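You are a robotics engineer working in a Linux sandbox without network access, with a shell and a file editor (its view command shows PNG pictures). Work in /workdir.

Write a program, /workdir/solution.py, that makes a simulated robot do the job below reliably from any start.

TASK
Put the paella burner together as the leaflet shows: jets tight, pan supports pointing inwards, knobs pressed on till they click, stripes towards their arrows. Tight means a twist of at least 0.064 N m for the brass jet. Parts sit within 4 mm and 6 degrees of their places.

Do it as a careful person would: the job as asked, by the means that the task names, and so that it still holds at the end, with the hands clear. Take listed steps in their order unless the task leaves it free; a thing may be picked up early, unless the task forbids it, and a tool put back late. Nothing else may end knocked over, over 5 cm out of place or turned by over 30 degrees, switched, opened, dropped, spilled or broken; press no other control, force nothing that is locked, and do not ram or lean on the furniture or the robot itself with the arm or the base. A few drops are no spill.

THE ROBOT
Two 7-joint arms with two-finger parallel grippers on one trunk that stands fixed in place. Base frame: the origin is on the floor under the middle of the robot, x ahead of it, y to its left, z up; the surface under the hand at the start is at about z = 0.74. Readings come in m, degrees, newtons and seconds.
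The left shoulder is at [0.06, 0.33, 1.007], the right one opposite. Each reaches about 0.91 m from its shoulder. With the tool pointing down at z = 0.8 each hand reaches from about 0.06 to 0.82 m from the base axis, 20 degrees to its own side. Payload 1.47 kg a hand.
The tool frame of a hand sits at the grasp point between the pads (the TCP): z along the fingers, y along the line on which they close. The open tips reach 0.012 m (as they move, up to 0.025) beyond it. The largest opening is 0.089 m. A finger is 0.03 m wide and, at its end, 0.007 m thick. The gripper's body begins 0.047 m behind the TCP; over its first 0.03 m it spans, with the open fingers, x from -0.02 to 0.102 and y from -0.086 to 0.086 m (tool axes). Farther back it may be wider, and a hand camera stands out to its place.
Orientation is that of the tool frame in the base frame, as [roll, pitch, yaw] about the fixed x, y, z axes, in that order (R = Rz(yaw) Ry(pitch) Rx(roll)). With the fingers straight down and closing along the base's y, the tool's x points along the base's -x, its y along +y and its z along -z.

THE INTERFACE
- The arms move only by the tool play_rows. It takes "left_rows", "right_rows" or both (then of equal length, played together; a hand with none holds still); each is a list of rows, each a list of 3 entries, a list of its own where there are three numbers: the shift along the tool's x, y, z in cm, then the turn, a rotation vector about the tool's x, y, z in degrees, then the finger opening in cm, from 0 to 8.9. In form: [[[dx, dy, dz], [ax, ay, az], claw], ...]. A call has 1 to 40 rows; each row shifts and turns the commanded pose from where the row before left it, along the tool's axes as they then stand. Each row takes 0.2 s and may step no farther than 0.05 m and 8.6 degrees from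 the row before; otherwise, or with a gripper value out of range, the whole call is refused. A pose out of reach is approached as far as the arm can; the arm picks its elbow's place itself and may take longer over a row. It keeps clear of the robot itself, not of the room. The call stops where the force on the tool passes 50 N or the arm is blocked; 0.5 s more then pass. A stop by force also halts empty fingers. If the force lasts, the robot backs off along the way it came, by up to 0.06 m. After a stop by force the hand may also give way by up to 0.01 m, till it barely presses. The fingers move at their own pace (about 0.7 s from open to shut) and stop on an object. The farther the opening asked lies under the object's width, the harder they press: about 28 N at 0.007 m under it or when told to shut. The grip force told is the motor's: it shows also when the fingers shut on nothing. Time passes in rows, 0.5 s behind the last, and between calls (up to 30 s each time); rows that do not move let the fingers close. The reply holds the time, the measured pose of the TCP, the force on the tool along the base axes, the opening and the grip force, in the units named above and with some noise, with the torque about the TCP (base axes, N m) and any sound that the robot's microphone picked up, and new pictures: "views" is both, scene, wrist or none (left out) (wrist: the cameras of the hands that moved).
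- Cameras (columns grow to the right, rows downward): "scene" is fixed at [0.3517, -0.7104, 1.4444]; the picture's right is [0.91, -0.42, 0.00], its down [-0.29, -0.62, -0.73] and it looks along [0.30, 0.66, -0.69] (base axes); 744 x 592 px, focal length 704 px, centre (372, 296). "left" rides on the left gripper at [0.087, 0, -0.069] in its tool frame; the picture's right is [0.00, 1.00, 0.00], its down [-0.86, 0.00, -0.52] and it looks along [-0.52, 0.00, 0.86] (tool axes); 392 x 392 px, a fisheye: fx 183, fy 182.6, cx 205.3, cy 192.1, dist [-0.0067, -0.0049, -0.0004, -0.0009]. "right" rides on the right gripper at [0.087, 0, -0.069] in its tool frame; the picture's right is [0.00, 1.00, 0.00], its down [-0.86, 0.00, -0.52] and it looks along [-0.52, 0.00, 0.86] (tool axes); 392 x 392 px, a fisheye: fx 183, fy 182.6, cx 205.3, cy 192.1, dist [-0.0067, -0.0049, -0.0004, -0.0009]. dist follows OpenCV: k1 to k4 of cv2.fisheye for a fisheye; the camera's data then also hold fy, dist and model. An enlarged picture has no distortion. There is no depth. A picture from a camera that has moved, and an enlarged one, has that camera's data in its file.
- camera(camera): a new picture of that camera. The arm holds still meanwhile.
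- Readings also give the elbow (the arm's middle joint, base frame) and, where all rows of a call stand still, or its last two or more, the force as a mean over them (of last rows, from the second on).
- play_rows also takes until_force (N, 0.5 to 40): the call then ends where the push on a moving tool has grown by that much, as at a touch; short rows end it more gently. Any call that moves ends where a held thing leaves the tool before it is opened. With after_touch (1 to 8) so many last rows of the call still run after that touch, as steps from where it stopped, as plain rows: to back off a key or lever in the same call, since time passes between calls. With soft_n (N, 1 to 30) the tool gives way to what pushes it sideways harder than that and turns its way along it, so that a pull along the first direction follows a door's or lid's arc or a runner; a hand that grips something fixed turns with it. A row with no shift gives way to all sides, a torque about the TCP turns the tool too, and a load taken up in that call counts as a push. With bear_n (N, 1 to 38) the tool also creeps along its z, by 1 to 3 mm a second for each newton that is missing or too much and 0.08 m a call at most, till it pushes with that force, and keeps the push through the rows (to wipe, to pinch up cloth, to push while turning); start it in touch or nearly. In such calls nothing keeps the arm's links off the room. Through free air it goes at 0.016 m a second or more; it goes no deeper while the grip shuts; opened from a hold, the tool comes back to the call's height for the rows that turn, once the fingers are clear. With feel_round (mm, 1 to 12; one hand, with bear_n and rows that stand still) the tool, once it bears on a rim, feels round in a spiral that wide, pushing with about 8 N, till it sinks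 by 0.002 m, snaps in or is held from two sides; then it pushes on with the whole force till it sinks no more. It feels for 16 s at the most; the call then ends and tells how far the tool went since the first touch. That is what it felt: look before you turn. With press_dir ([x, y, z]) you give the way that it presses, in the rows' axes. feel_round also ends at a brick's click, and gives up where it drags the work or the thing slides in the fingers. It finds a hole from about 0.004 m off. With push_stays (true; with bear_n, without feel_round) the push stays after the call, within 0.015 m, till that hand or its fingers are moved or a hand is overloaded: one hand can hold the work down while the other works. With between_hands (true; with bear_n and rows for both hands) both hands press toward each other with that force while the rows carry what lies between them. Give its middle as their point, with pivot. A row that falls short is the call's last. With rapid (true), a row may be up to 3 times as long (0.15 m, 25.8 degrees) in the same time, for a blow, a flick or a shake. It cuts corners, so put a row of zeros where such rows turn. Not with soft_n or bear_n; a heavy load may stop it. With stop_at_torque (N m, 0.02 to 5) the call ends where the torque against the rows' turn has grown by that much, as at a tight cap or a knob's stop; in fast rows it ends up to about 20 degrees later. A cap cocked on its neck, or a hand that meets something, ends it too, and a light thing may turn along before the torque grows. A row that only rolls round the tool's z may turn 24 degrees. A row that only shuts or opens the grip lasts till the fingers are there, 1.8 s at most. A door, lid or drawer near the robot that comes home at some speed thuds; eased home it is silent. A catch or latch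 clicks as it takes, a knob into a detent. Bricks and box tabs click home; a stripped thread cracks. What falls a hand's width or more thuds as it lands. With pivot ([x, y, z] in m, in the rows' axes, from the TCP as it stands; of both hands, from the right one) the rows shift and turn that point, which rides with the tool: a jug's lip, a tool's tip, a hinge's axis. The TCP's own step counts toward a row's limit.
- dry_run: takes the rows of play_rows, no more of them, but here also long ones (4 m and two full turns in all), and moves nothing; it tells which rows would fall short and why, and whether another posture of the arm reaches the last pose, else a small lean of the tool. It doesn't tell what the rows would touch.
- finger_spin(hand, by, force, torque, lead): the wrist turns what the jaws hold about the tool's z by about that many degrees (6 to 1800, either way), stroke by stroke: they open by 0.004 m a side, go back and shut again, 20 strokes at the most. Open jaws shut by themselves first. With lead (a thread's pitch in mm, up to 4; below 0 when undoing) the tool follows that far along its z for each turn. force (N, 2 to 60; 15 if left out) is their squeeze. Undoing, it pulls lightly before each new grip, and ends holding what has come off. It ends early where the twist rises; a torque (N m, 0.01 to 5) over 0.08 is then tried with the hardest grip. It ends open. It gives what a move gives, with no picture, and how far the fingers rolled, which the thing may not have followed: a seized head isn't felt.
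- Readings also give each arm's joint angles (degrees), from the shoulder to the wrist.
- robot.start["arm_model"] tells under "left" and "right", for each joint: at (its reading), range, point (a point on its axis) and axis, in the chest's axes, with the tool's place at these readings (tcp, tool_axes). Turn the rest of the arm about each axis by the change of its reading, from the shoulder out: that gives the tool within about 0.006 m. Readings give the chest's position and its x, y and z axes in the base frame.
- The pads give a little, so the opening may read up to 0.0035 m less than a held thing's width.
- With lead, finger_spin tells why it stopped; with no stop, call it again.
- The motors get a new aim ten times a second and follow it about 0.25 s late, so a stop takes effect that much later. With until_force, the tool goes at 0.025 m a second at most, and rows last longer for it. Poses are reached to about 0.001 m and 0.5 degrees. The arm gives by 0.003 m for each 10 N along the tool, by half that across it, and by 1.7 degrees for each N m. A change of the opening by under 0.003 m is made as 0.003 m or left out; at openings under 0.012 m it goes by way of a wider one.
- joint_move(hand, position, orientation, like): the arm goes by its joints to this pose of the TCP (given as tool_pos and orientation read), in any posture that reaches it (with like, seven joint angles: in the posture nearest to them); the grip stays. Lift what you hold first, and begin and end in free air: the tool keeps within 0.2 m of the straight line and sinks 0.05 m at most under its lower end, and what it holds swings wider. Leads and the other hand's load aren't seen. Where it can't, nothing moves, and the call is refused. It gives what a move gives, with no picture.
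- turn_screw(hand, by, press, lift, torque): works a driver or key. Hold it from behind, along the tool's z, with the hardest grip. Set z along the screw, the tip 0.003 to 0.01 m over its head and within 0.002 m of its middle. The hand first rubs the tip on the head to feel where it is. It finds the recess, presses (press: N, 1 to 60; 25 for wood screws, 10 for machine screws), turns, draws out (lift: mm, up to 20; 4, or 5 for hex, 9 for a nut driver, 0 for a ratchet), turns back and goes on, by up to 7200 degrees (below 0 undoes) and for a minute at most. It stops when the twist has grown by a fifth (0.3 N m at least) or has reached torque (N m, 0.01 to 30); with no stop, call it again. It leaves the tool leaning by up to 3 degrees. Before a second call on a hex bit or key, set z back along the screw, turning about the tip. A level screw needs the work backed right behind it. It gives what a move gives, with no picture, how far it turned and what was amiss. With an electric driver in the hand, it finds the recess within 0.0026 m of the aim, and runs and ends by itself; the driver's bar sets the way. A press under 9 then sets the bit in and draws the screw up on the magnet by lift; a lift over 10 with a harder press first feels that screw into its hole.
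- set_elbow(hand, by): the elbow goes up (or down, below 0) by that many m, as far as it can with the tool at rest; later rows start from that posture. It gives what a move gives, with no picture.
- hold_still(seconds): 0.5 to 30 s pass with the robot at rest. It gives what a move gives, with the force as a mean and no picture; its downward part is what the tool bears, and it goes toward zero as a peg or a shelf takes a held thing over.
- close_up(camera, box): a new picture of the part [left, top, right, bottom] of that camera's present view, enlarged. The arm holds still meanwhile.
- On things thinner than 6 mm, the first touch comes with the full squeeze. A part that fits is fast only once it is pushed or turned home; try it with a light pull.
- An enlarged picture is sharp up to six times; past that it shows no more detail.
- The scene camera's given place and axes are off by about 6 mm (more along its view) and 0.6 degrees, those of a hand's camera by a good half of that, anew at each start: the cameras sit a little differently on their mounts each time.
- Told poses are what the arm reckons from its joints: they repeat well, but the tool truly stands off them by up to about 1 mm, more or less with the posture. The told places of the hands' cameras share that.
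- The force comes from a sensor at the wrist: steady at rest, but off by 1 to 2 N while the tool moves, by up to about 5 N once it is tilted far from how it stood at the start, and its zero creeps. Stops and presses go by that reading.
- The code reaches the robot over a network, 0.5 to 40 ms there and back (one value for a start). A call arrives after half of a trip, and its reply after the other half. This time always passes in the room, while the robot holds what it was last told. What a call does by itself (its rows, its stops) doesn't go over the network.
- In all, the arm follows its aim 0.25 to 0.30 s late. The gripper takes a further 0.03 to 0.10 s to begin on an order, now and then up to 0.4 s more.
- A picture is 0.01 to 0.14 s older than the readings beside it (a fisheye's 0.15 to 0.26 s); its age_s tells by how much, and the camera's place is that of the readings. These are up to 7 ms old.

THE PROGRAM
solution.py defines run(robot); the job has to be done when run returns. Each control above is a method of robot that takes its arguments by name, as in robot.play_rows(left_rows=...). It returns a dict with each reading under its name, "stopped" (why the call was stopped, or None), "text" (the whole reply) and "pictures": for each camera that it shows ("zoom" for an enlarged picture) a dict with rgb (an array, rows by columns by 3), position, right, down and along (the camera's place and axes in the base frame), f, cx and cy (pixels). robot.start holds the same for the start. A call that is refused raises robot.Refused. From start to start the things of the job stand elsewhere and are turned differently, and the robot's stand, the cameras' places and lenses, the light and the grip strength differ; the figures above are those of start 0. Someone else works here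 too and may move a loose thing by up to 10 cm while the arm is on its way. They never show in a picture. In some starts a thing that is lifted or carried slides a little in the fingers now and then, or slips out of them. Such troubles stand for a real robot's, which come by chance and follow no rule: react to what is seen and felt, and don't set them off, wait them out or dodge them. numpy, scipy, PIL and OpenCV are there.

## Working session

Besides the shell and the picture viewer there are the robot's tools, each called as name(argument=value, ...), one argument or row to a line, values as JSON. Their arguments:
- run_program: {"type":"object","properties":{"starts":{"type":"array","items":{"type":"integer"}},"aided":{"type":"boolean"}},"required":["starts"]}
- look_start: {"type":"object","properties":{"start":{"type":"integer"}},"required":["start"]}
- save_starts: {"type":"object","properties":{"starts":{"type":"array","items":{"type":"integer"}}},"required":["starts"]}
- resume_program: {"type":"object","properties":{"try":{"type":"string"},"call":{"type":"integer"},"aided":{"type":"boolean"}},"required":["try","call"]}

Start 0 reads:
time: 0.0
left_tool_pos: [0.4457, 0.1251, 0.9905]
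left_orientation: [180.0, 0.0, -180.0]
left_ft_force: [0.0, 0.0, 0.0]
left_torque: [0.0, 0.0, 0.0]
left_width: 0.0889
left_gripper_force: 0.0
left_joint angles: [51.0, -7.7, -21.9, 120.8, -3.1, 66.3, -149.5]
left_elbow: [0.081, 0.3351, 1.304]
right_tool_pos: [0.402, -0.3143, 1.0751]
right_orientation: [180.0, 0.0, -179.9]
right_ft_force: [0.0, 0.0, 0.0]
right_torque: [0.0, 0.0, 0.0]
right_width: 0.0889
right_gripper_force: 0.1
right_joint angles: [59.2, -38.3, -39.9, 123.3, -23.4, 88.1, -153.4]
right_elbow: [0.012, -0.476, 1.262]
chest position: [0.0, -0.0002, 1.0071]
chest axes: [[1.0, 0.0004, 0.0], [-0.0004, 1.0, 0.0], [0.0, 0.0, 1.0]]
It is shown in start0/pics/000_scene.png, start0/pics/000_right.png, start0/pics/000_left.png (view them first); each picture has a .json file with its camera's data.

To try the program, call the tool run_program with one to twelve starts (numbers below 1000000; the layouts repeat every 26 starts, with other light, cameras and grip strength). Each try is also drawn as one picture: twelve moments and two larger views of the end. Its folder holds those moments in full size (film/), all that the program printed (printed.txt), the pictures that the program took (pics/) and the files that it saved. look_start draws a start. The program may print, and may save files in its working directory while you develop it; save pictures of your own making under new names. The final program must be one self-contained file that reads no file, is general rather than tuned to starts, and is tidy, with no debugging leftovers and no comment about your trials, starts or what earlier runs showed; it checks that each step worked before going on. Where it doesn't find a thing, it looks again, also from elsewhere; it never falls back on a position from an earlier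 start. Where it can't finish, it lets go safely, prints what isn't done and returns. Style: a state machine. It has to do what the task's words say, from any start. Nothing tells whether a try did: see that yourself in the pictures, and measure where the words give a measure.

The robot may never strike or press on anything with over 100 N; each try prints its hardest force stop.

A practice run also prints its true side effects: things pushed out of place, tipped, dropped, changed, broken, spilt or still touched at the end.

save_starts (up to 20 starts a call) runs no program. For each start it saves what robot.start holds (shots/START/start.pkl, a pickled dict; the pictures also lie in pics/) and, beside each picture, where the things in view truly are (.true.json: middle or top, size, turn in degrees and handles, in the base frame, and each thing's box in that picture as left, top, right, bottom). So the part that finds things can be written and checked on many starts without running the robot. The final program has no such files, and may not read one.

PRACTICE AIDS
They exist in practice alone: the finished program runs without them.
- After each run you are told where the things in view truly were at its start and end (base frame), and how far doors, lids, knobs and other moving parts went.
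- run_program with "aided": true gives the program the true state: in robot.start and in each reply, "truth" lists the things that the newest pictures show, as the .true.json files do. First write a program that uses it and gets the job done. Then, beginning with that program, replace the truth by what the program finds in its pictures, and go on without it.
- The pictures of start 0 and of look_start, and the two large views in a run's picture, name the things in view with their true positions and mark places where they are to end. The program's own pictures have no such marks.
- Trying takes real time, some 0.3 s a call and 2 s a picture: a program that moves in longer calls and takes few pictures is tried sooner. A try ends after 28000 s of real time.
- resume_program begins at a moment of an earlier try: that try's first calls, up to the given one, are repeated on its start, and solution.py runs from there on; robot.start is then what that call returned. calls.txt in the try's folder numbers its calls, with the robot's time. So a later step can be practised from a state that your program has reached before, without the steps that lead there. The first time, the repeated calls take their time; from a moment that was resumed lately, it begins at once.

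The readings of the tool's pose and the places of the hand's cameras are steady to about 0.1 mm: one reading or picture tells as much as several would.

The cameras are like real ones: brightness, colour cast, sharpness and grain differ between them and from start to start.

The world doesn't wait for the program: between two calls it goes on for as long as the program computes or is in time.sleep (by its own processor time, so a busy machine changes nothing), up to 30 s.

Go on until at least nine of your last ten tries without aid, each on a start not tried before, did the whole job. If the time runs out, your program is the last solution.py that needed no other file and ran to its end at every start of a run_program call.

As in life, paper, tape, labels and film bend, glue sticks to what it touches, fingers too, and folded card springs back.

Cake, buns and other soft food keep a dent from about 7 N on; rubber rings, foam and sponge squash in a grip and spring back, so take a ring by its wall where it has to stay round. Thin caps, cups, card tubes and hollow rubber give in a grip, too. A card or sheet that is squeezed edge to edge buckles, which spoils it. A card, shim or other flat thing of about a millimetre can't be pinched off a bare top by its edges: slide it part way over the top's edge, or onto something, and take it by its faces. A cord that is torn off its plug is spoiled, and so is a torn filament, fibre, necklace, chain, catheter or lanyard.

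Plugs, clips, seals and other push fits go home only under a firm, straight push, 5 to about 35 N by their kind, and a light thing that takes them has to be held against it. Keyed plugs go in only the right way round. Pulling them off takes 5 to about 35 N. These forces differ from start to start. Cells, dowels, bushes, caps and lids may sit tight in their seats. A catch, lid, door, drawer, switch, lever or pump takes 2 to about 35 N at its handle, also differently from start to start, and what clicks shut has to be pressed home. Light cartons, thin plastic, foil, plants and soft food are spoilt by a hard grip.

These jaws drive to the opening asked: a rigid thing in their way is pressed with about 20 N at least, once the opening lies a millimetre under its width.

```bash
cd /workdir; ls -laR . | head -50; cat start0/pics/*.json; nproc; free -g; python3 -c "import cv2, scipy, numpy; print(cv2.__version__, scipy.__version__, numpy.__version__)"; pip list 2>/dev/null
```

```text
.:
total 16
drwxr-xr-x  4 agent agent 4096 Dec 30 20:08 .
drwxr-xr-x 22 root  root  4096 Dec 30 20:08 ..
drwxr-xr-x  2 agent agent 4096 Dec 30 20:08 pics
drwxr-xr-x  3 agent agent 4096 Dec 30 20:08 start0

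./pics:
total 8
drwxr-xr-x 2 agent agent 4096 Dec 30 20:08 .
drwxr-xr-x 4 agent agent 4096 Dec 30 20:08 ..

./start0:
total 12
drwxr-xr-x 3 agent agent 4096 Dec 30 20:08 .
drwxr-xr-x 4 agent agent 4096 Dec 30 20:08 ..
drwxr-xr-x 2 agent agent 4096 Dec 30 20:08 pics

./start0/pics:
total 1096
drwxr-xr-x 2 agent agent   4096 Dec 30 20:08 .
drwxr-xr-x 3 agent agent   4096 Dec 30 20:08 ..
-rw-r--r-- 1 agent agent    276 Jan  1  1970 000_left.json
-rw-r--r-- 1 agent agent 229263 Jan  1  1970 000_left.png
-rw-r--r-- 1 agent agent    275 Jan  1  1970 000_right.json
-rw-r--r-- 1 agent agent 245360 Jan  1  1970 000_right.png
-rw-r--r-- 1 agent agent    199 Jan  1  1970 000_scene.json
-rw-r--r-- 1 agent agent 624788 Jan  1  1970 000_scene.png
{"position": [0.3596, 0.1253, 1.0602], "right": [-0.0012, 1.0, -0.0011], "down": [0.8551, 0.0016, 0.5185], "along": [0.5185, -0.0004, -0.8551], "f": 183.0, "cx": 205.3, "cy": 192.1, "fy": 182.6, "dist": [-0.0067, -0.0049, -0.0004, -0.0009], "model": "fisheye", "age_s": 0.209}{"position": [0.3141, -0.3151, 1.1438], "right": [-0.0023, 1.0, 0.0003], "down": [0.8551, 0.0018, 0.5184], "along": [0.5184, 0.0014, -0.8551], "f": 183.0, "cx": 205.3, "cy": 192.1, "fy": 182.6, "dist": [-0.0067, -0.0049, -0.0004, -0.0009], "model": "fisheye", "age_s": 0.199}{"position": [0.3517, -0.7104, 1.4444], "right": [0.9085, -0.4179, 0.0], "down": [-0.2866, -0.6229, -0.7279], "along": [0.3042, 0.6613, -0.6857], "f": 703.8, "cx": 372.0, "cy": 296.0, "age_s": 0.064}2
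               total        used        free      shared  buff/cache   available
Mem:               3           0           3           0           0           3
Swap:              0           0           0
4.12.0 1.16.1 2.3.5
```

View /workdir/start0/pics/000_scene.png

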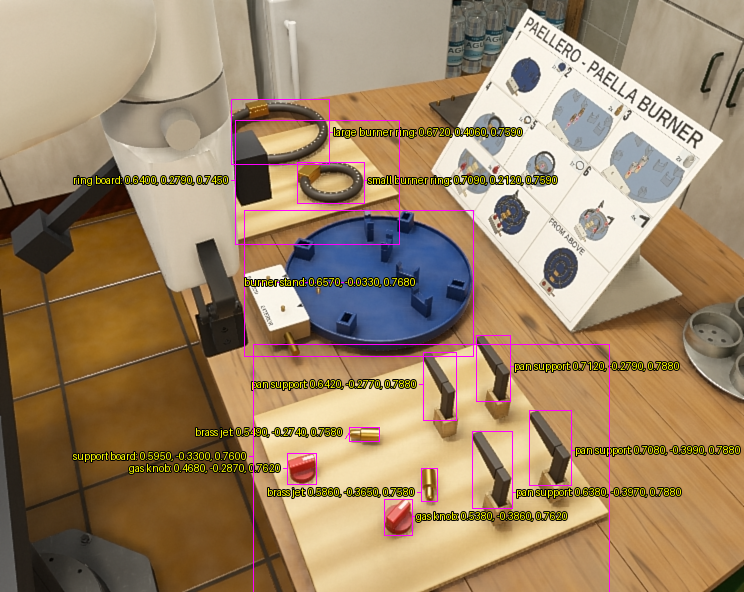

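View /workdir/start0/pics/000_right.png

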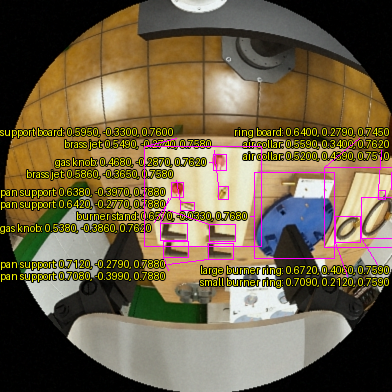

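View /workdir/start0/pics/000_left.png

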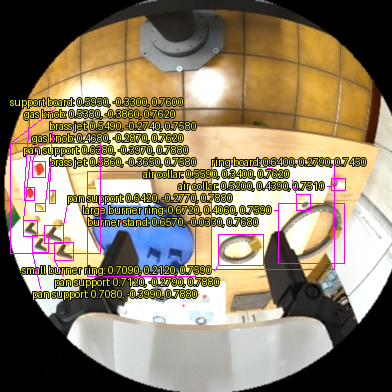

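save_starts(
  starts=[0,1,2,3,4,5,6,7,8,9,10,11,12],
)

```text
shots/0: start.pkl, pics/000_scene.true.json, pics/000_right.true.json, pics/000_left.true.json
shots/1: start.pkl, pics/000_scene.true.json, pics/000_right.true.json, pics/000_left.true.json
shots/2: start.pkl, pics/000_scene.true.json, pics/000_right.true.json, pics/000_left.true.json
shots/3: start.pkl, pics/000_scene.true.json, pics/000_right.true.json, pics/000_left.true.json
shots/4: start.pkl, pics/000_scene.true.json, pics/000_right.true.json, pics/000_left.true.json
shots/5: start.pkl, pics/000_scene.true.json, pics/000_right.true.json, pics/000_left.true.json
shots/6: start.pkl, pics/000_scene.true.json, pics/000_right.true.json, pics/000_left.true.json
shots/7: start.pkl, pics/000_scene.true.json, pics/000_right.true.json, pics/000_left.true.json
shots/8: start.pkl, pics/000_scene.true.json, pics/000_right.true.json, pics/000_left.true.json
shots/9: start.pkl, pics/000_scene.true.json, pics/000_right.true.json, pics/000_left.true.json
shots/10: start.pkl, pics/000_scene.true.json, pics/000_right.true.json, pics/000_left.true.json
shots/11: start.pkl, pics/000_scene.true.json, pics/000_right.true.json, pics/000_left.true.json
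shots/12: start.pkl, pics/000_scene.true.json, pics/000_right.true.json, pics/000_left.true.json
```

```bash
cd /workdir; ls -la shots/0 shots/0/pics; cat shots/0/pics/000_scene.true.json; echo; cat shots/0/pics/000_left.true.json; python3 -c "
import pickle
d=pickle.load(open('shots/0/start.pkl','rb'))
for k,v in d.items():
    if k=='pictures':
        for c,p in v.items(): print(c,{a:(b.shape if hasattr(b,'shape') and b.ndim>1 else b) for a,b in p.items()})
    else: print(k,v)
"
```

```text
shots/0:
total 2208
drwxr-xr-x  3 agent agent    4096 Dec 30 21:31 .
drwxr-xr-x 15 agent agent    4096 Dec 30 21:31 ..
drwxr-xr-x  2 agent agent    4096 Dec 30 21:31 pics
-rw-r--r--  1 agent agent 2248166 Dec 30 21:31 start.pkl

shots/0/pics:
total 1088
drwxr-xr-x 2 agent agent   4096 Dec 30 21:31 .
drwxr-xr-x 3 agent agent   4096 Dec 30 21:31 ..
-rw-r--r-- 1 agent agent    276 Jan  1  1970 000_left.json
-rw-r--r-- 1 agent agent 213854 Jan  1  1970 000_left.png
-rw-r--r-- 1 agent agent   2593 Jan  1  1970 000_left.true.json
-rw-r--r-- 1 agent agent    275 Jan  1  1970 000_right.json
-rw-r--r-- 1 agent agent 236321 Jan  1  1970 000_right.png
-rw-r--r-- 1 agent agent   2611 Jan  1  1970 000_right.true.json
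-rw-r--r-- 1 agent agent    199 Jan  1  1970 000_scene.json
-rw-r--r-- 1 agent agent 625758 Jan  1  1970 000_scene.png
-rw-r--r-- 1 agent agent   2552 Jan  1  1970 000_scene.true.json
{"time_s": 0.0, "things": [{"name": "burner stand", "centre": [0.657, -0.033, 0.768], "size": [0.27, 0.316, 0.057], "yaw": -91.0, "tilt": 0, "foot_top_z": [0.74, 0.797], "box": [244, 210, 473, 356]}, {"name": "air collar", "centre": [0.52, 0.439, 0.751], "size": [0.024, 0.024, 0.024], "yaw": 171.0, "tilt": 90, "foot_top_z": [0.735, 0.767]}, {"name": "large burner ring", "centre": [0.672, 0.406, 0.759], "size": [0.208, 0.208, 0.025], "yaw": -178.0, "tilt": 0, "foot_top_z": [0.746, 0.772], "box": [231, 99, 329, 164]}, {"name": "air collar", "centre": [0.559, 0.34, 0.762], "size": [0.024, 0.024, 0.024], "yaw": -164.0, "tilt": 0, "foot_top_z": [0.75, 0.774]}, {"name": "small burner ring", "centre": [0.709, 0.212, 0.759], "size": [0.116, 0.116, 0.025], "yaw": -144.0, "tilt": 0, "foot_top_z": [0.746, 0.772], "box": [297, 162, 364, 203]}, {"name": "pan support", "centre": [0.712, -0.279, 0.788], "size": [0.064, 0.01, 0.076], "yaw": -92.0, "tilt": 1, "foot_top_z": [0.749, 0.826], "box": [476, 335, 510, 401]}, {"name": "pan support", "centre": [0.642, -0.277, 0.788], "size": [0.064, 0.01, 0.076], "yaw": -92.0, "tilt": 1, "foot_top_z": [0.749, 0.826], "box": [423, 352, 456, 420]}, {"name": "pan support", "centre": [0.708, -0.399, 0.788], "size": [0.064, 0.01, 0.076], "yaw": -92.0, "tilt": 1, "foot_top_z": [0.749, 0.826], "box": [529, 410, 571, 485]}, {"name": "pan support", "centre": [0.638, -0.397, 0.788], "size": [0.064, 0.01, 0.076], "yaw": -92.0, "tilt": 1, "foot_top_z": [0.749, 0.826], "box": [472, 431, 512, 508]}, {"name": "brass jet", "centre": [0.586, -0.365, 0.758], "size": [0.016, 0.016, 0.034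], "yaw": -113.0, "tilt": 90, "foot_top_z": [0.75, 0.766], "box": [421, 468, 437, 501]}, {"name": "gas knob", "centre": [0.468, -0.287, 0.762], "size": [0.03, 0.03, 0.024], "yaw": -95.0, "tilt": 0, "foot_top_z": [0.75, 0.774], "box": [287, 453, 316, 484]}, {"name": "brass jet", "centre": [0.549, -0.274, 0.758], "size": [0.016, 0.016, 0.034], "yaw": 152.0, "tilt": 90, "foot_top_z": [0.75, 0.766], "box": [349, 427, 379, 441]}, {"name": "gas knob", "centre": [0.538, -0.386, 0.762], "size": [0.03, 0.03, 0.024], "yaw": -66.0, "tilt": 0, "foot_top_z": [0.75, 0.774], "box": [384, 499, 412, 535]}, {"name": "ring board", "centre": [0.64, 0.279, 0.745], "size": [0.27, 0.32, 0.01], "yaw": -89.0, "tilt": 0, "foot_top_z": [0.74, 0.75], "box": [235, 120, 399, 244]}, {"name": "support board", "centre": [0.595, -0.33, 0.76], "size": [0.27, 0.32, 0.04], "yaw": -92.0, "tilt": 0, "foot_top_z": [0.74, 0.78], "box": [253, 344, 609, 592]}]}
{"time_s": 0.0, "things": [{"name": "burner stand", "centre": [0.657, -0.033, 0.768], "size": [0.27, 0.316, 0.057], "yaw": -91.0, "tilt": 0, "foot_top_z": [0.74, 0.797], "box": [87, 171, 195, 276]}, {"name": "air collar", "centre": [0.52, 0.439, 0.751], "size": [0.024, 0.024, 0.024], "yaw": 171.0, "tilt": 90, "foot_top_z": [0.735, 0.767], "box": [331, 178, 345, 190]}, {"name": "large burner ring", "centre": [0.672, 0.406, 0.759], "size": [0.208, 0.208, 0.025], "yaw": -178.0, "tilt": 0, "foot_top_z": [0.746, 0.772], "box": [278, 203, 344, 263]}, {"name": "air collar", "centre": [0.559, 0.34, 0.762], "size": [0.024, 0.024, 0.024], "yaw": -164.0, "tilt": 0, "foot_top_z": [0.75, 0.774], "box": [296, 194, 310, 210]}, {"name": "small burner ring", "centre": [0.709, 0.212, 0.759], "size": [0.116, 0.116, 0.025], "yaw": -144.0, "tilt": 0, "foot_top_z": [0.746, 0.772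], "box": [218, 234, 263, 265]}, {"name": "pan support", "centre": [0.712, -0.279, 0.788], "size": [0.064, 0.01, 0.076], "yaw": -92.0, "tilt": 1, "foot_top_z": [0.749, 0.826], "box": [54, 242, 73, 260]}, {"name": "pan support", "centre": [0.642, -0.277, 0.788], "size": [0.064, 0.01, 0.076], "yaw": -92.0, "tilt": 1, "foot_top_z": [0.749, 0.826], "box": [44, 225, 63, 243]}, {"name": "pan support", "centre": [0.708, -0.399, 0.788], "size": [0.064, 0.01, 0.076], "yaw": -92.0, "tilt": 1, "foot_top_z": [0.749, 0.826], "box": [32, 235, 48, 252]}, {"name": "pan support", "centre": [0.638, -0.397, 0.788], "size": [0.064, 0.01, 0.076], "yaw": -92.0, "tilt": 1, "foot_top_z": [0.749, 0.826], "box": [23, 220, 37, 236]}, {"name": "brass jet", "centre": [0.586, -0.365, 0.758], "size": [0.016, 0.016, 0.034], "yaw": -113.0, "tilt": 90, "foot_top_z": [0.75, 0.766], "box": [35, 203, 45, 211]}, {"name": "gas knob", "centre": [0.468, -0.287, 0.762], "size": [0.03, 0.03, 0.024], "yaw": -95.0, "tilt": 0, "foot_top_z": [0.75, 0.774], "box": [32, 161, 45, 177]}, {"name": "brass jet", "centre": [0.549, -0.274, 0.758], "size": [0.016, 0.016, 0.034], "yaw": 152.0, "tilt": 90, "foot_top_z": [0.75, 0.766], "box": [49, 190, 55, 203]}, {"name": "gas knob", "centre": [0.538, -0.386, 0.762], "size": [0.03, 0.03, 0.024], "yaw": -66.0, "tilt": 0, "foot_top_z": [0.75, 0.774], "box": [24, 187, 34, 200]}, {"name": "ring board", "centre": [0.64, 0.279, 0.745], "size": [0.27, 0.32, 0.01], "yaw": -89.0, "tilt": 0, "foot_top_z": [0.74, 0.75], "box": [211, 159, 334, 269]}, {"name": "support board", "centre": [0.595, -0.33, 0.76], "size": [0.27, 0.32, 0.04], "yaw": -92.0, "tilt": 0, "foot_top_z": [0.74, 0.78], "box": [10, 143, 100, 253]}]}stopped None
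text time: 0.0
left_tool_pos: [0.4457, 0.1251, 0.9905]
left_orientation: [180.0, 0.0, -180.0]
left_ft_force: [0.0, 0.0, 0.0]
left_torque: [0.0, 0.0, 0.0]
left_width: 0.0889
left_gripper_force: 0.0
left_joint angles: [51.0, -7.7, -21.9, 120.8, -3.1, 66.3, -149.5]
left_elbow: [0.081, 0.3351, 1.304]
right_tool_pos: [0.402, -0.3143, 1.0751]
right_orientation: [180.0, 0.0, -179.9]
right_ft_force: [0.0, 0.0, 0.0]
right_torque: [0.0, 0.0, 0.0]
right_width: 0.0889
right_gripper_force: 0.1
right_joint angles: [59.2, -38.3, -39.9, 123.3, -23.4, 88.1, -153.4]
right_elbow: [0.012, -0.476, 1.262]
chest position: [0.0, -0.0002, 1.0071]
chest axes: [[1.0, 0.0004, 0.0], [-0.0004, 1.0, 0.0], [0.0, 0.0, 1.0]]
time 0.0
left_tool_pos [0.4457, 0.1251, 0.9905]
left_orientation [180.0, 0.0, -180.0]
left_ft_force [0.0, 0.0, 0.0]
left_torque [0.0, 0.0, 0.0]
left_width 0.0889
left_gripper_force 0.0
left_joint angles [51.0, -7.7, -21.9, 120.8, -3.1, 66.3, -149.5]
left_elbow [0.081, 0.3351, 1.304]
right_tool_pos [0.402, -0.3143, 1.0751]
right_orientation [180.0, 0.0, -179.9]
right_ft_force [0.0, 0.0, 0.0]
right_torque [0.0, 0.0, 0.0]
right_width 0.0889
right_gripper_force 0.1
right_joint angles [59.2, -38.3, -39.9, 123.3, -23.4, 88.1, -153.4]
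right_elbow [0.012, -0.476, 1.262]
chest position [0.0, -0.0002, 1.0071]
chest axes [[1.0, 0.0004, 0.0], [-0.0004, 1.0, 0.0], [0.0, 0.0, 1.0]]
scene {'position': array([ 0.3517, -0.7104,  1.4444]), 'right': array([ 0.9085, -0.4179,  0.    ]), 'down': array([-0.2866, -0.6229, -0.7279]), 'along': array([ 0.3042,  0.6613, -0.6857]), 'f': 703.8, 'cx': 372.0, 'cy': 296.0, 'age_s': 0.064, 'rgb': (592, 744, 3)}
right {'position': array([ 0.3141, -0.3151,  1.1438]), 'right': array([-2.3e-03,  1.0e+00,  3.0e-04]), 'down': array([0.8551, 0.0018, 0.5184]), 'along': array([ 0.5184,  0.0014, -0.8551]), 'f': 183.0, 'cx': 205.3, 'cy': 192.1, 'fy': 182.6, 'dist': array([-0.0067, -0.0049, -0.0004, -0.0009]), 'model': 'fisheye', 'age_s': 0.199, 'rgb': (392, 392, 3)}
left {'position': array([0.3596, 0.1253, 1.0602]), 'right': array([-0.0012,  1.    , -0.0011]), 'down': array([0.8551, 0.0016, 0.5185]), 'along': array([ 5.185e-01, -4.000e-04, -8.551e-01]), 'f': 183.0, 'cx': 205.3, 'cy': 192.1, 'fy': 182.6, 'dist': array([-0.0067, -0.0049, -0.0004, -0.0009]), 'model': 'fisheye', 'age_s': 0.209, 'rgb': (392, 392, 3)}
arm_model {'left': {'at': [50.99, -7.67, -21.89, 120.83, -3.1, 66.3, -149.46], 'range': [[-175.0, 175.0], [-116.0, 118.0], [-175.0, 175.0], [-3.0, 181.0], [-175.0, 175.0], [-95.0, 178.0], [-175.0, 175.0]], 'point': [[0.06, 0.33, 0.0], [0.06, 0.33, 0.0], [0.0354, 0.3604, 0.2904], [0.081, 0.3352, 0.2969], [0.3801, 0.1637, 0.2302], [0.3801, 0.1637, 0.2302], [0.4456, 0.1251, 0.1332]], 'axis': [[0.0, 0.0, -1.0], [0.777, 0.6295, 0.0], [0.084, -0.1037, -0.9911], [0.4884, 0.8712, -0.0498], [-0.7889, 0.4652, 0.4016], [0.5079, 0.8614, -0.0002], [-0.0003, 0.0004, 1.0]], 'slides': [False, False, False, False, False, False, False], 'tcp': [0.4456, 0.125, -0.0166], 'tool_axes': [[-1.0, -0.0003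, -0.0003], [-0.0003, 1.0, -0.0004], [0.0003, -0.0004, -1.0]]}, 'right': {'at': [59.15, -38.31, -39.86, 123.25, -23.42, 88.1, -153.38], 'range': [[-175.0, 175.0], [-116.0, 118.0], [-175.0, 175.0], [-3.0, 181.0], [-175.0, 175.0], [-95.0, 178.0], [-175.0, 175.0]], 'point': [[0.06, -0.33, 0.0], [0.06, -0.33, 0.0], [-0.0331, -0.486, 0.2299], [0.012, -0.4761, 0.2549], [0.3336, -0.3486, 0.3149], [0.3336, -0.3486, 0.3149], [0.4016, -0.3144, 0.218]], 'axis': [[0.0, 0.0, 1.0], [-0.8585, 0.5128, 0.0], [-0.3179, -0.5323, 0.7846], [-0.4011, 0.8253, 0.3974], [0.8928, 0.4494, -0.0323], [-0.4496, 0.8932, 0.0001], [0.0007, 0.0005, -1.0]], 'slides': [False, False, False, False, False, False, False], 'tcp': [0.4017, -0.3143, 0.0682], 'tool_axes': [[-1.0, -0.0018, -0.0007], [-0.0018, 1.0, 0.0005], [0.0007, 0.0005, -1.0]]}}
```

save_starts(
  starts=[13,14,15,16,17,18,19,20,21,22,23,24,25],
)

```text
shots/13: start.pkl, pics/000_scene.true.json, pics/000_right.true.json, pics/000_left.true.json
shots/14: start.pkl, pics/000_scene.true.json, pics/000_right.true.json, pics/000_left.true.json
shots/15: start.pkl, pics/000_scene.true.json, pics/000_right.true.json, pics/000_left.true.json
shots/16: start.pkl, pics/000_scene.true.json, pics/000_right.true.json, pics/000_left.true.json
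shots/17: start.pkl, pics/000_scene.true.json, pics/000_right.true.json, pics/000_left.true.json
shots/18: start.pkl, pics/000_scene.true.json, pics/000_right.true.json, pics/000_left.true.json
shots/19: start.pkl, pics/000_scene.true.json, pics/000_right.true.json, pics/000_left.true.json
shots/20: start.pkl, pics/000_scene.true.json, pics/000_right.true.json, pics/000_left.true.json
shots/21: start.pkl, pics/000_scene.true.json, pics/000_right.true.json, pics/000_left.true.json
shots/22: start.pkl, pics/000_scene.true.json, pics/000_right.true.json, pics/000_left.true.json
shots/23: start.pkl, pics/000_scene.true.json, pics/000_right.true.json, pics/000_left.true.json
shots/24: start.pkl, pics/000_scene.true.json, pics/000_right.true.json, pics/000_left.true.json
shots/25: start.pkl, pics/000_scene.true.json, pics/000_right.true.json, pics/000_left.true.json
```

```bash
cd /workdir; mkdir -p v; python3 -c "
from PIL import Image
for g in range(3):
    W=Image.new('RGB',(3*620,3*494))
    for i in range(9):
        s=g*9+i
        if s>25: break
        W.paste(Image.open(f'shots/{s}/pics/000_scene.png').resize((620,494)),((i%3)*620,(i//3)*494))
    W.save(f'v/m{g}.png')
"
python3 -c "
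import json
for s in range(26):
    th={}
    for c in ('scene','left','right'):
        for t in json.load(open(f'shots/{s}/pics/000_{c}.true.json'))['things']:
            th[(t['name'],tuple(t['centre']))]=t
    print(s, '; '.join(f\"{t['name'][:9]} {t['centre'][0]:.2f},{t['centre'][1]:.2f},{t['centre'][2]:.3f} y{t['yaw']:.0f} t{t['tilt']}\" for t in th.values() if t['name']!='pan support'), sum(t['name']=='pan support' for t in th.values()))
"
```

```text
0 burner st 0.66,-0.03,0.768 y-91 t0; air colla 0.52,0.44,0.751 y171 t90; large bur 0.67,0.41,0.759 y-178 t0; air colla 0.56,0.34,0.762 y-164 t0; small bur 0.71,0.21,0.759 y-144 t0; brass jet 0.59,-0.36,0.758 y-113 t90; gas knob 0.47,-0.29,0.762 y-95 t0; brass jet 0.55,-0.27,0.758 y152 t90; gas knob 0.54,-0.39,0.762 y-66 t0; ring boar 0.64,0.28,0.745 y-89 t0; support b 0.59,-0.33,0.760 y-92 t0 4
1 burner st 0.70,-0.01,0.768 y-91 t0; air colla 0.58,0.27,0.762 y153 t0; large bur 0.74,0.30,0.759 y20 t0; air colla 0.57,0.42,0.762 y75 t0; small bur 0.73,0.30,0.759 y-87 t0; brass jet 0.52,-0.26,0.758 y-61 t90; gas knob 0.61,-0.37,0.762 y11 t0; brass jet 0.85,-0.34,0.752 y132 t75; gas knob 0.69,-0.25,0.762 y96 t0; ring boar 0.69,0.30,0.745 y-87 t0; support b 0.68,-0.32,0.760 y-89 t0 4
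2 burner st 0.69,0.12,0.768 y-92 t0; air colla 0.57,0.54,0.762 y37 t0; large bur 0.74,0.42,0.759 y-96 t0; air colla 0.60,0.40,0.762 y128 t0; small bur 0.74,0.42,0.759 y-96 t0; brass jet 0.67,-0.18,0.758 y-127 t90; gas knob 0.53,-0.16,0.762 y12 t0; brass jet 0.64,-0.10,0.758 y-64 t90; gas knob 0.61,-0.18,0.762 y169 t0 4
3 burner st 0.61,0.12,0.768 y-89 t0; air colla 0.45,0.56,0.762 y-142 t0; large bur 0.61,0.43,0.759 y-18 t0; air colla 0.43,0.39,0.762 y34 t0; small bur 0.66,0.49,0.777 y-61 t17; brass jet 0.44,-0.22,0.758 y28 t90; gas knob 0.56,-0.18,0.762 y-97 t0; brass jet 0.42,-0.18,0.758 y-163 t90; gas knob 0.53,-0.24,0.762 y-174 t0; support b 0.57,-0.18,0.760 y-91 t0; ring boar 0.57,0.44,0.745 y-84 t0 4
4 burner st 0.65,-0.02,0.768 y-93 t0; air colla 0.52,0.31,0.762 y-129 t0; large bur 0.68,0.33,0.759 y-103 t0; air colla 0.46,0.34,0.762 y13 t0; small bur 0.69,0.32,0.759 y-98 t0; brass jet 0.59,-0.26,0.767 y-97 t0; gas knob 0.53,-0.31,0.762 y-67 t0; brass jet 0.62,-0.33,0.758 y14 t90; gas knob 0.61,-0.39,0.762 y-21 t0; ring boar 0.62,0.31,0.745 y-91 t0; support b 0.62,-0.33,0.760 y-97 t0 4
5 burner st 0.58,0.03,0.768 y-90 t0; air colla 0.41,0.41,0.762 y144 t0; large bur 0.61,0.37,0.759 y-87 t0; air colla 0.46,0.44,0.762 y-96 t0; small bur 0.61,0.37,0.759 y-87 t0; brass jet 0.64,-0.28,0.758 y1 t90; gas knob 0.53,-0.28,0.762 y-118 t0; brass jet 0.48,-0.27,0.758 y64 t90; gas knob 0.43,-0.32,0.762 y40 t0; support b 0.60,-0.27,0.760 y-93 t0; ring boar 0.57,0.36,0.745 y-87 t0 4
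6 burner st 0.60,0.13,0.768 y-89 t0; air colla 0.52,0.49,0.762 y86 t0; large bur 0.69,0.47,0.759 y-98 t0; air colla 0.56,0.50,0.762 y-177 t0; small bur 0.69,0.47,0.759 y-98 t0; brass jet 0.78,-0.17,0.758 y-161 t90; gas knob 0.51,-0.23,0.762 y-94 t0; brass jet 0.77,-0.13,0.758 y-126 t90; gas knob 0.62,-0.14,0.762 y-103 t0; ring boar 0.65,0.48,0.745 y-98 t0 4
7 burner st 0.70,-0.02,0.768 y-90 t0; air colla 0.57,0.24,0.762 y-104 t0; large bur 0.74,0.30,0.759 y-89 t0; air colla 0.53,0.38,0.762 y23 t0; small bur 0.74,0.29,0.759 y-85 t0; brass jet 0.76,-0.29,0.758 y35 t90; gas knob 0.59,-0.25,0.762 y-54 t0; brass jet 0.63,-0.38,0.758 y66 t90; gas knob 0.58,-0.37,0.762 y-148 t0; ring boar 0.70,0.28,0.745 y-85 t0; support b 0.68,-0.32,0.760 y-90 t0 4
8 burner st 0.57,0.08,0.768 y-92 t0; air colla 0.46,0.47,0.762 y68 t0; large bur 0.62,0.40,0.759 y176 t0; air colla 0.45,0.54,0.751 y9 t90; small bur 0.62,0.38,0.759 y-90 t0; brass jet 0.60,-0.22,0.758 y109 t90; gas knob 0.55,-0.26,0.762 y-109 t0; brass jet 0.69,-0.24,0.758 y-60 t90; gas knob 0.48,-0.27,0.762 y-4 t0; ring boar 0.57,0.38,0.745 y-90 t0 4
9 burner st 0.71,0.12,0.768 y-87 t0; air colla 0.55,0.55,0.762 y136 t0; large bur 0.70,0.57,0.765 y63 t10; air colla 0.51,0.44,0.751 y-78 t90; small bur 0.75,0.46,0.759 y-98 t0; brass jet 0.62,-0.21,0.758 y-56 t90; gas knob 0.68,-0.22,0.762 y-126 t0; brass jet 0.76,-0.23,0.758 y-48 t90; gas knob 0.76,-0.12,0.762 y173 t0 4
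10 burner st 0.69,0.12,0.768 y-90 t0; air colla 0.50,0.54,0.751 y67 t90; large bur 0.74,0.45,0.759 y-161 t0; air colla 0.54,0.46,0.762 y-50 t0; small bur 0.75,0.46,0.759 y-105 t0; brass jet 0.60,-0.18,0.758 y-68 t90; gas knob 0.69,-0.13,0.762 y-8 t0; brass jet 0.65,-0.13,0.758 y22 t90; gas knob 0.65,-0.24,0.762 y-133 t0 4
11 burner st 0.71,-0.02,0.768 y-93 t0; air colla 0.54,0.44,0.751 y-8 t90; large bur 0.72,0.28,0.759 y-90 t0; air colla 0.56,0.26,0.762 y-179 t0; small bur 0.72,0.28,0.759 y-90 t0; brass jet 0.68,-0.31,0.758 y-160 t90; gas knob 0.53,-0.28,0.762 y164 t0; brass jet 0.57,-0.33,0.758 y111 t90; gas knob 0.52,-0.38,0.762 y135 t0; ring boar 0.68,0.28,0.745 y-90 t0; support b 0.68,-0.33,0.760 y-92 t0 4
12 burner st 0.65,0.08,0.768 y-89 t0; air colla 0.50,0.42,0.762 y-80 t0; large bur 0.68,0.42,0.759 y-27 t0; air colla 0.45,0.33,0.751 y-73 t90; small bur 0.67,0.41,0.759 y-80 t0; brass jet 0.47,-0.23,0.758 y-103 t90; gas knob 0.51,-0.18,0.762 y59 t0; brass jet 0.63,-0.18,0.758 y88 t90; gas knob 0.59,-0.21,0.762 y-55 t0; support b 0.61,-0.24,0.760 y-89 t0; ring boar 0.62,0.40,0.745 y-80 t0 4
13 burner st 0.61,0.09,0.768 y-90 t0; air colla 0.40,0.40,0.751 y102 t90; large bur 0.63,0.39,0.759 y-88 t0; air colla 0.46,0.37,0.762 y41 t0; small bur 0.63,0.39,0.759 y-88 t0; brass jet 0.53,-0.20,0.758 y92 t90; gas knob 0.57,-0.16,0.762 y-177 t0; brass jet 0.68,-0.25,0.758 y-145 t90; gas knob 0.50,-0.28,0.762 y-159 t0; support b 0.59,-0.22,0.760 y-89 t0 4
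14 burner st 0.66,0.13,0.768 y-92 t0; air colla 0.59,0.41,0.762 y-155 t0; large bur 0.79,0.58,0.756 y152 t4; air colla 0.57,0.56,0.762 y-73 t0; small bur 0.77,0.40,0.759 y153 t0; brass jet 0.68,-0.21,0.758 y98 t90; gas knob 0.58,-0.16,0.762 y-53 t0; brass jet 0.63,-0.21,0.758 y-121 t90; gas knob 0.57,-0.23,0.762 y-58 t0; ring boar 0.67,0.45,0.745 y-95 t0 4
15 burner st 0.66,0.02,0.768 y-93 t0; air colla 0.44,0.37,0.751 y-104 t90; large bur 0.67,0.36,0.759 y-91 t0; air colla 0.49,0.44,0.762 y-166 t0; small bur 0.67,0.34,0.759 y-92 t0; brass jet 0.53,-0.33,0.758 y-99 t90; gas knob 0.55,-0.26,0.762 y-73 t0; brass jet 0.75,-0.31,0.758 y6 t90; gas knob 0.59,-0.33,0.762 y-116 t0; support b 0.59,-0.28,0.760 y-89 t0; ring boar 0.63,0.33,0.745 y-94 t0 4
16 burner st 0.71,0.12,0.768 y-89 t0; air colla 0.64,0.55,0.762 y141 t0; large bur 0.75,0.41,0.759 y-90 t0; air colla 0.52,0.42,0.751 y-90 t90; small bur 0.75,0.41,0.759 y-90 t0; brass jet 0.60,-0.21,0.758 y-2 t90; gas knob 0.57,-0.12,0.762 y-121 t0; brass jet 0.52,-0.10,0.758 y-27 t90; gas knob 0.65,-0.23,0.762 y24 t0 4
17 burner st 0.69,0.08,0.768 y-87 t0; air colla 0.51,0.41,0.751 y-93 t90; large bur 0.73,0.43,0.759 y-83 t0; air colla 0.60,0.38,0.762 y-120 t0; small bur 0.73,0.43,0.759 y-83 t0; brass jet 0.64,-0.28,0.758 y48 t90; gas knob 0.54,-0.17,0.762 y-170 t0; brass jet 0.82,-0.27,0.758 y-178 t90; gas knob 0.55,-0.25,0.762 y-87 t0 4
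18 burner st 0.70,0.08,0.768 y-90 t0; air colla 0.54,0.47,0.762 y59 t0; large bur 0.65,0.58,0.756 y-54 t177; air colla 0.56,0.40,0.762 y-55 t0; small bur 0.76,0.35,0.759 y-146 t0; brass jet 0.66,-0.18,0.758 y135 t90; gas knob 0.59,-0.19,0.762 y-9 t0; brass jet 0.73,-0.23,0.758 y-6 t90; gas knob 0.58,-0.25,0.762 y-18 t0; support b 0.68,-0.22,0.760 y-90 t0; ring boar 0.68,0.38,0.745 y-90 t0 4
19 burner st 0.62,0.12,0.768 y-91 t0; air colla 0.47,0.57,0.762 y122 t0; large bur 0.64,0.45,0.759 y169 t0; air colla 0.41,0.48,0.751 y-93 t90; small bur 0.65,0.46,0.759 y-86 t0; brass jet 0.53,-0.22,0.758 y-30 t90; gas knob 0.46,-0.12,0.762 y-55 t0; brass jet 0.56,-0.17,0.758 y-96 t90; gas knob 0.54,-0.13,0.762 y39 t0; ring boar 0.60,0.46,0.745 y-86 t0 4
20 burner st 0.71,0.07,0.768 y-91 t0; air colla 0.53,0.40,0.762 y-147 t0; large bur 0.72,0.37,0.759 y3 t0; air colla 0.52,0.54,0.751 y-178 t90; small bur 0.71,0.38,0.759 y-86 t0; brass jet 0.52,-0.18,0.758 y-17 t90; gas knob 0.64,-0.29,0.762 y167 t0; brass jet 0.56,-0.23,0.758 y104 t90; gas knob 0.57,-0.28,0.762 y-84 t0; support b 0.66,-0.23,0.760 y-89 t0; ring boar 0.67,0.38,0.745 y-86 t0 4
21 burner st 0.65,0.07,0.768 y-92 t0; air colla 0.52,0.51,0.751 y96 t90; large bur 0.73,0.38,0.759 y-178 t0; air colla 0.54,0.37,0.762 y-39 t0; small bur 0.74,0.40,0.759 y-94 t0; brass jet 0.74,-0.18,0.758 y-163 t90; gas knob 0.54,-0.27,0.762 y-15 t0; brass jet 0.83,-0.25,0.758 y-127 t90; gas knob 0.62,-0.28,0.762 y-136 t0; support b 0.67,-0.25,0.760 y-77 t0 4
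22 burner st 0.64,-0.03,0.768 y-93 t0; air colla 0.46,0.32,0.762 y135 t0; large bur 0.63,0.31,0.759 y44 t0; air colla 0.46,0.42,0.762 y-115 t0; small bur 0.65,0.29,0.759 y-91 t0; brass jet 0.64,-0.28,0.758 y99 t90; gas knob 0.59,-0.33,0.762 y-144 t0; brass jet 0.71,-0.38,0.758 y10 t90; gas knob 0.48,-0.36,0.762 y35 t0; support b 0.62,-0.32,0.760 y-90 t0; ring boar 0.61,0.29,0.745 y-91 t0 4
23 burner st 0.64,0.07,0.768 y-90 t0; air colla 0.51,0.33,0.762 y152 t0; large bur 0.66,0.40,0.759 y-85 t0; air colla 0.51,0.52,0.762 y52 t0; small bur 0.66,0.40,0.759 y-85 t0; brass jet 0.54,-0.19,0.758 y126 t90; gas knob 0.61,-0.25,0.762 y146 t0; brass jet 0.77,-0.22,0.758 y95 t90; gas knob 0.51,-0.22,0.762 y-178 t0; ring boar 0.61,0.39,0.745 y-85 t0 4
24 burner st 0.61,0.08,0.768 y-94 t0; air colla 0.48,0.38,0.762 y-10 t0; large bur 0.64,0.43,0.759 y-83 t0; air colla 0.41,0.40,0.751 y98 t90; small bur 0.64,0.43,0.759 y-83 t0; brass jet 0.60,-0.19,0.758 y-35 t90; gas knob 0.43,-0.22,0.762 y-62 t0; brass jet 0.56,-0.19,0.758 y-7 t90; gas knob 0.58,-0.27,0.762 y-168 t0; support b 0.59,-0.22,0.760 y-91 t0 4
25 burner st 0.57,-0.02,0.768 y-93 t0; air colla 0.42,0.26,0.762 y-162 t0; large bur 0.63,0.32,0.759 y-39 t0; air colla 0.45,0.31,0.762 y-8 t0; small bur 0.62,0.30,0.759 y-92 t0; brass jet 0.56,-0.28,0.758 y-150 t90; gas knob 0.50,-0.26,0.762 y-66 t0; brass jet 0.57,-0.33,0.758 y151 t90; gas knob 0.55,-0.39,0.762 y-56 t0; ring boar 0.57,0.31,0.745 y-92 t0; support b 0.56,-0.33,0.760 y-93 t0 4
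```

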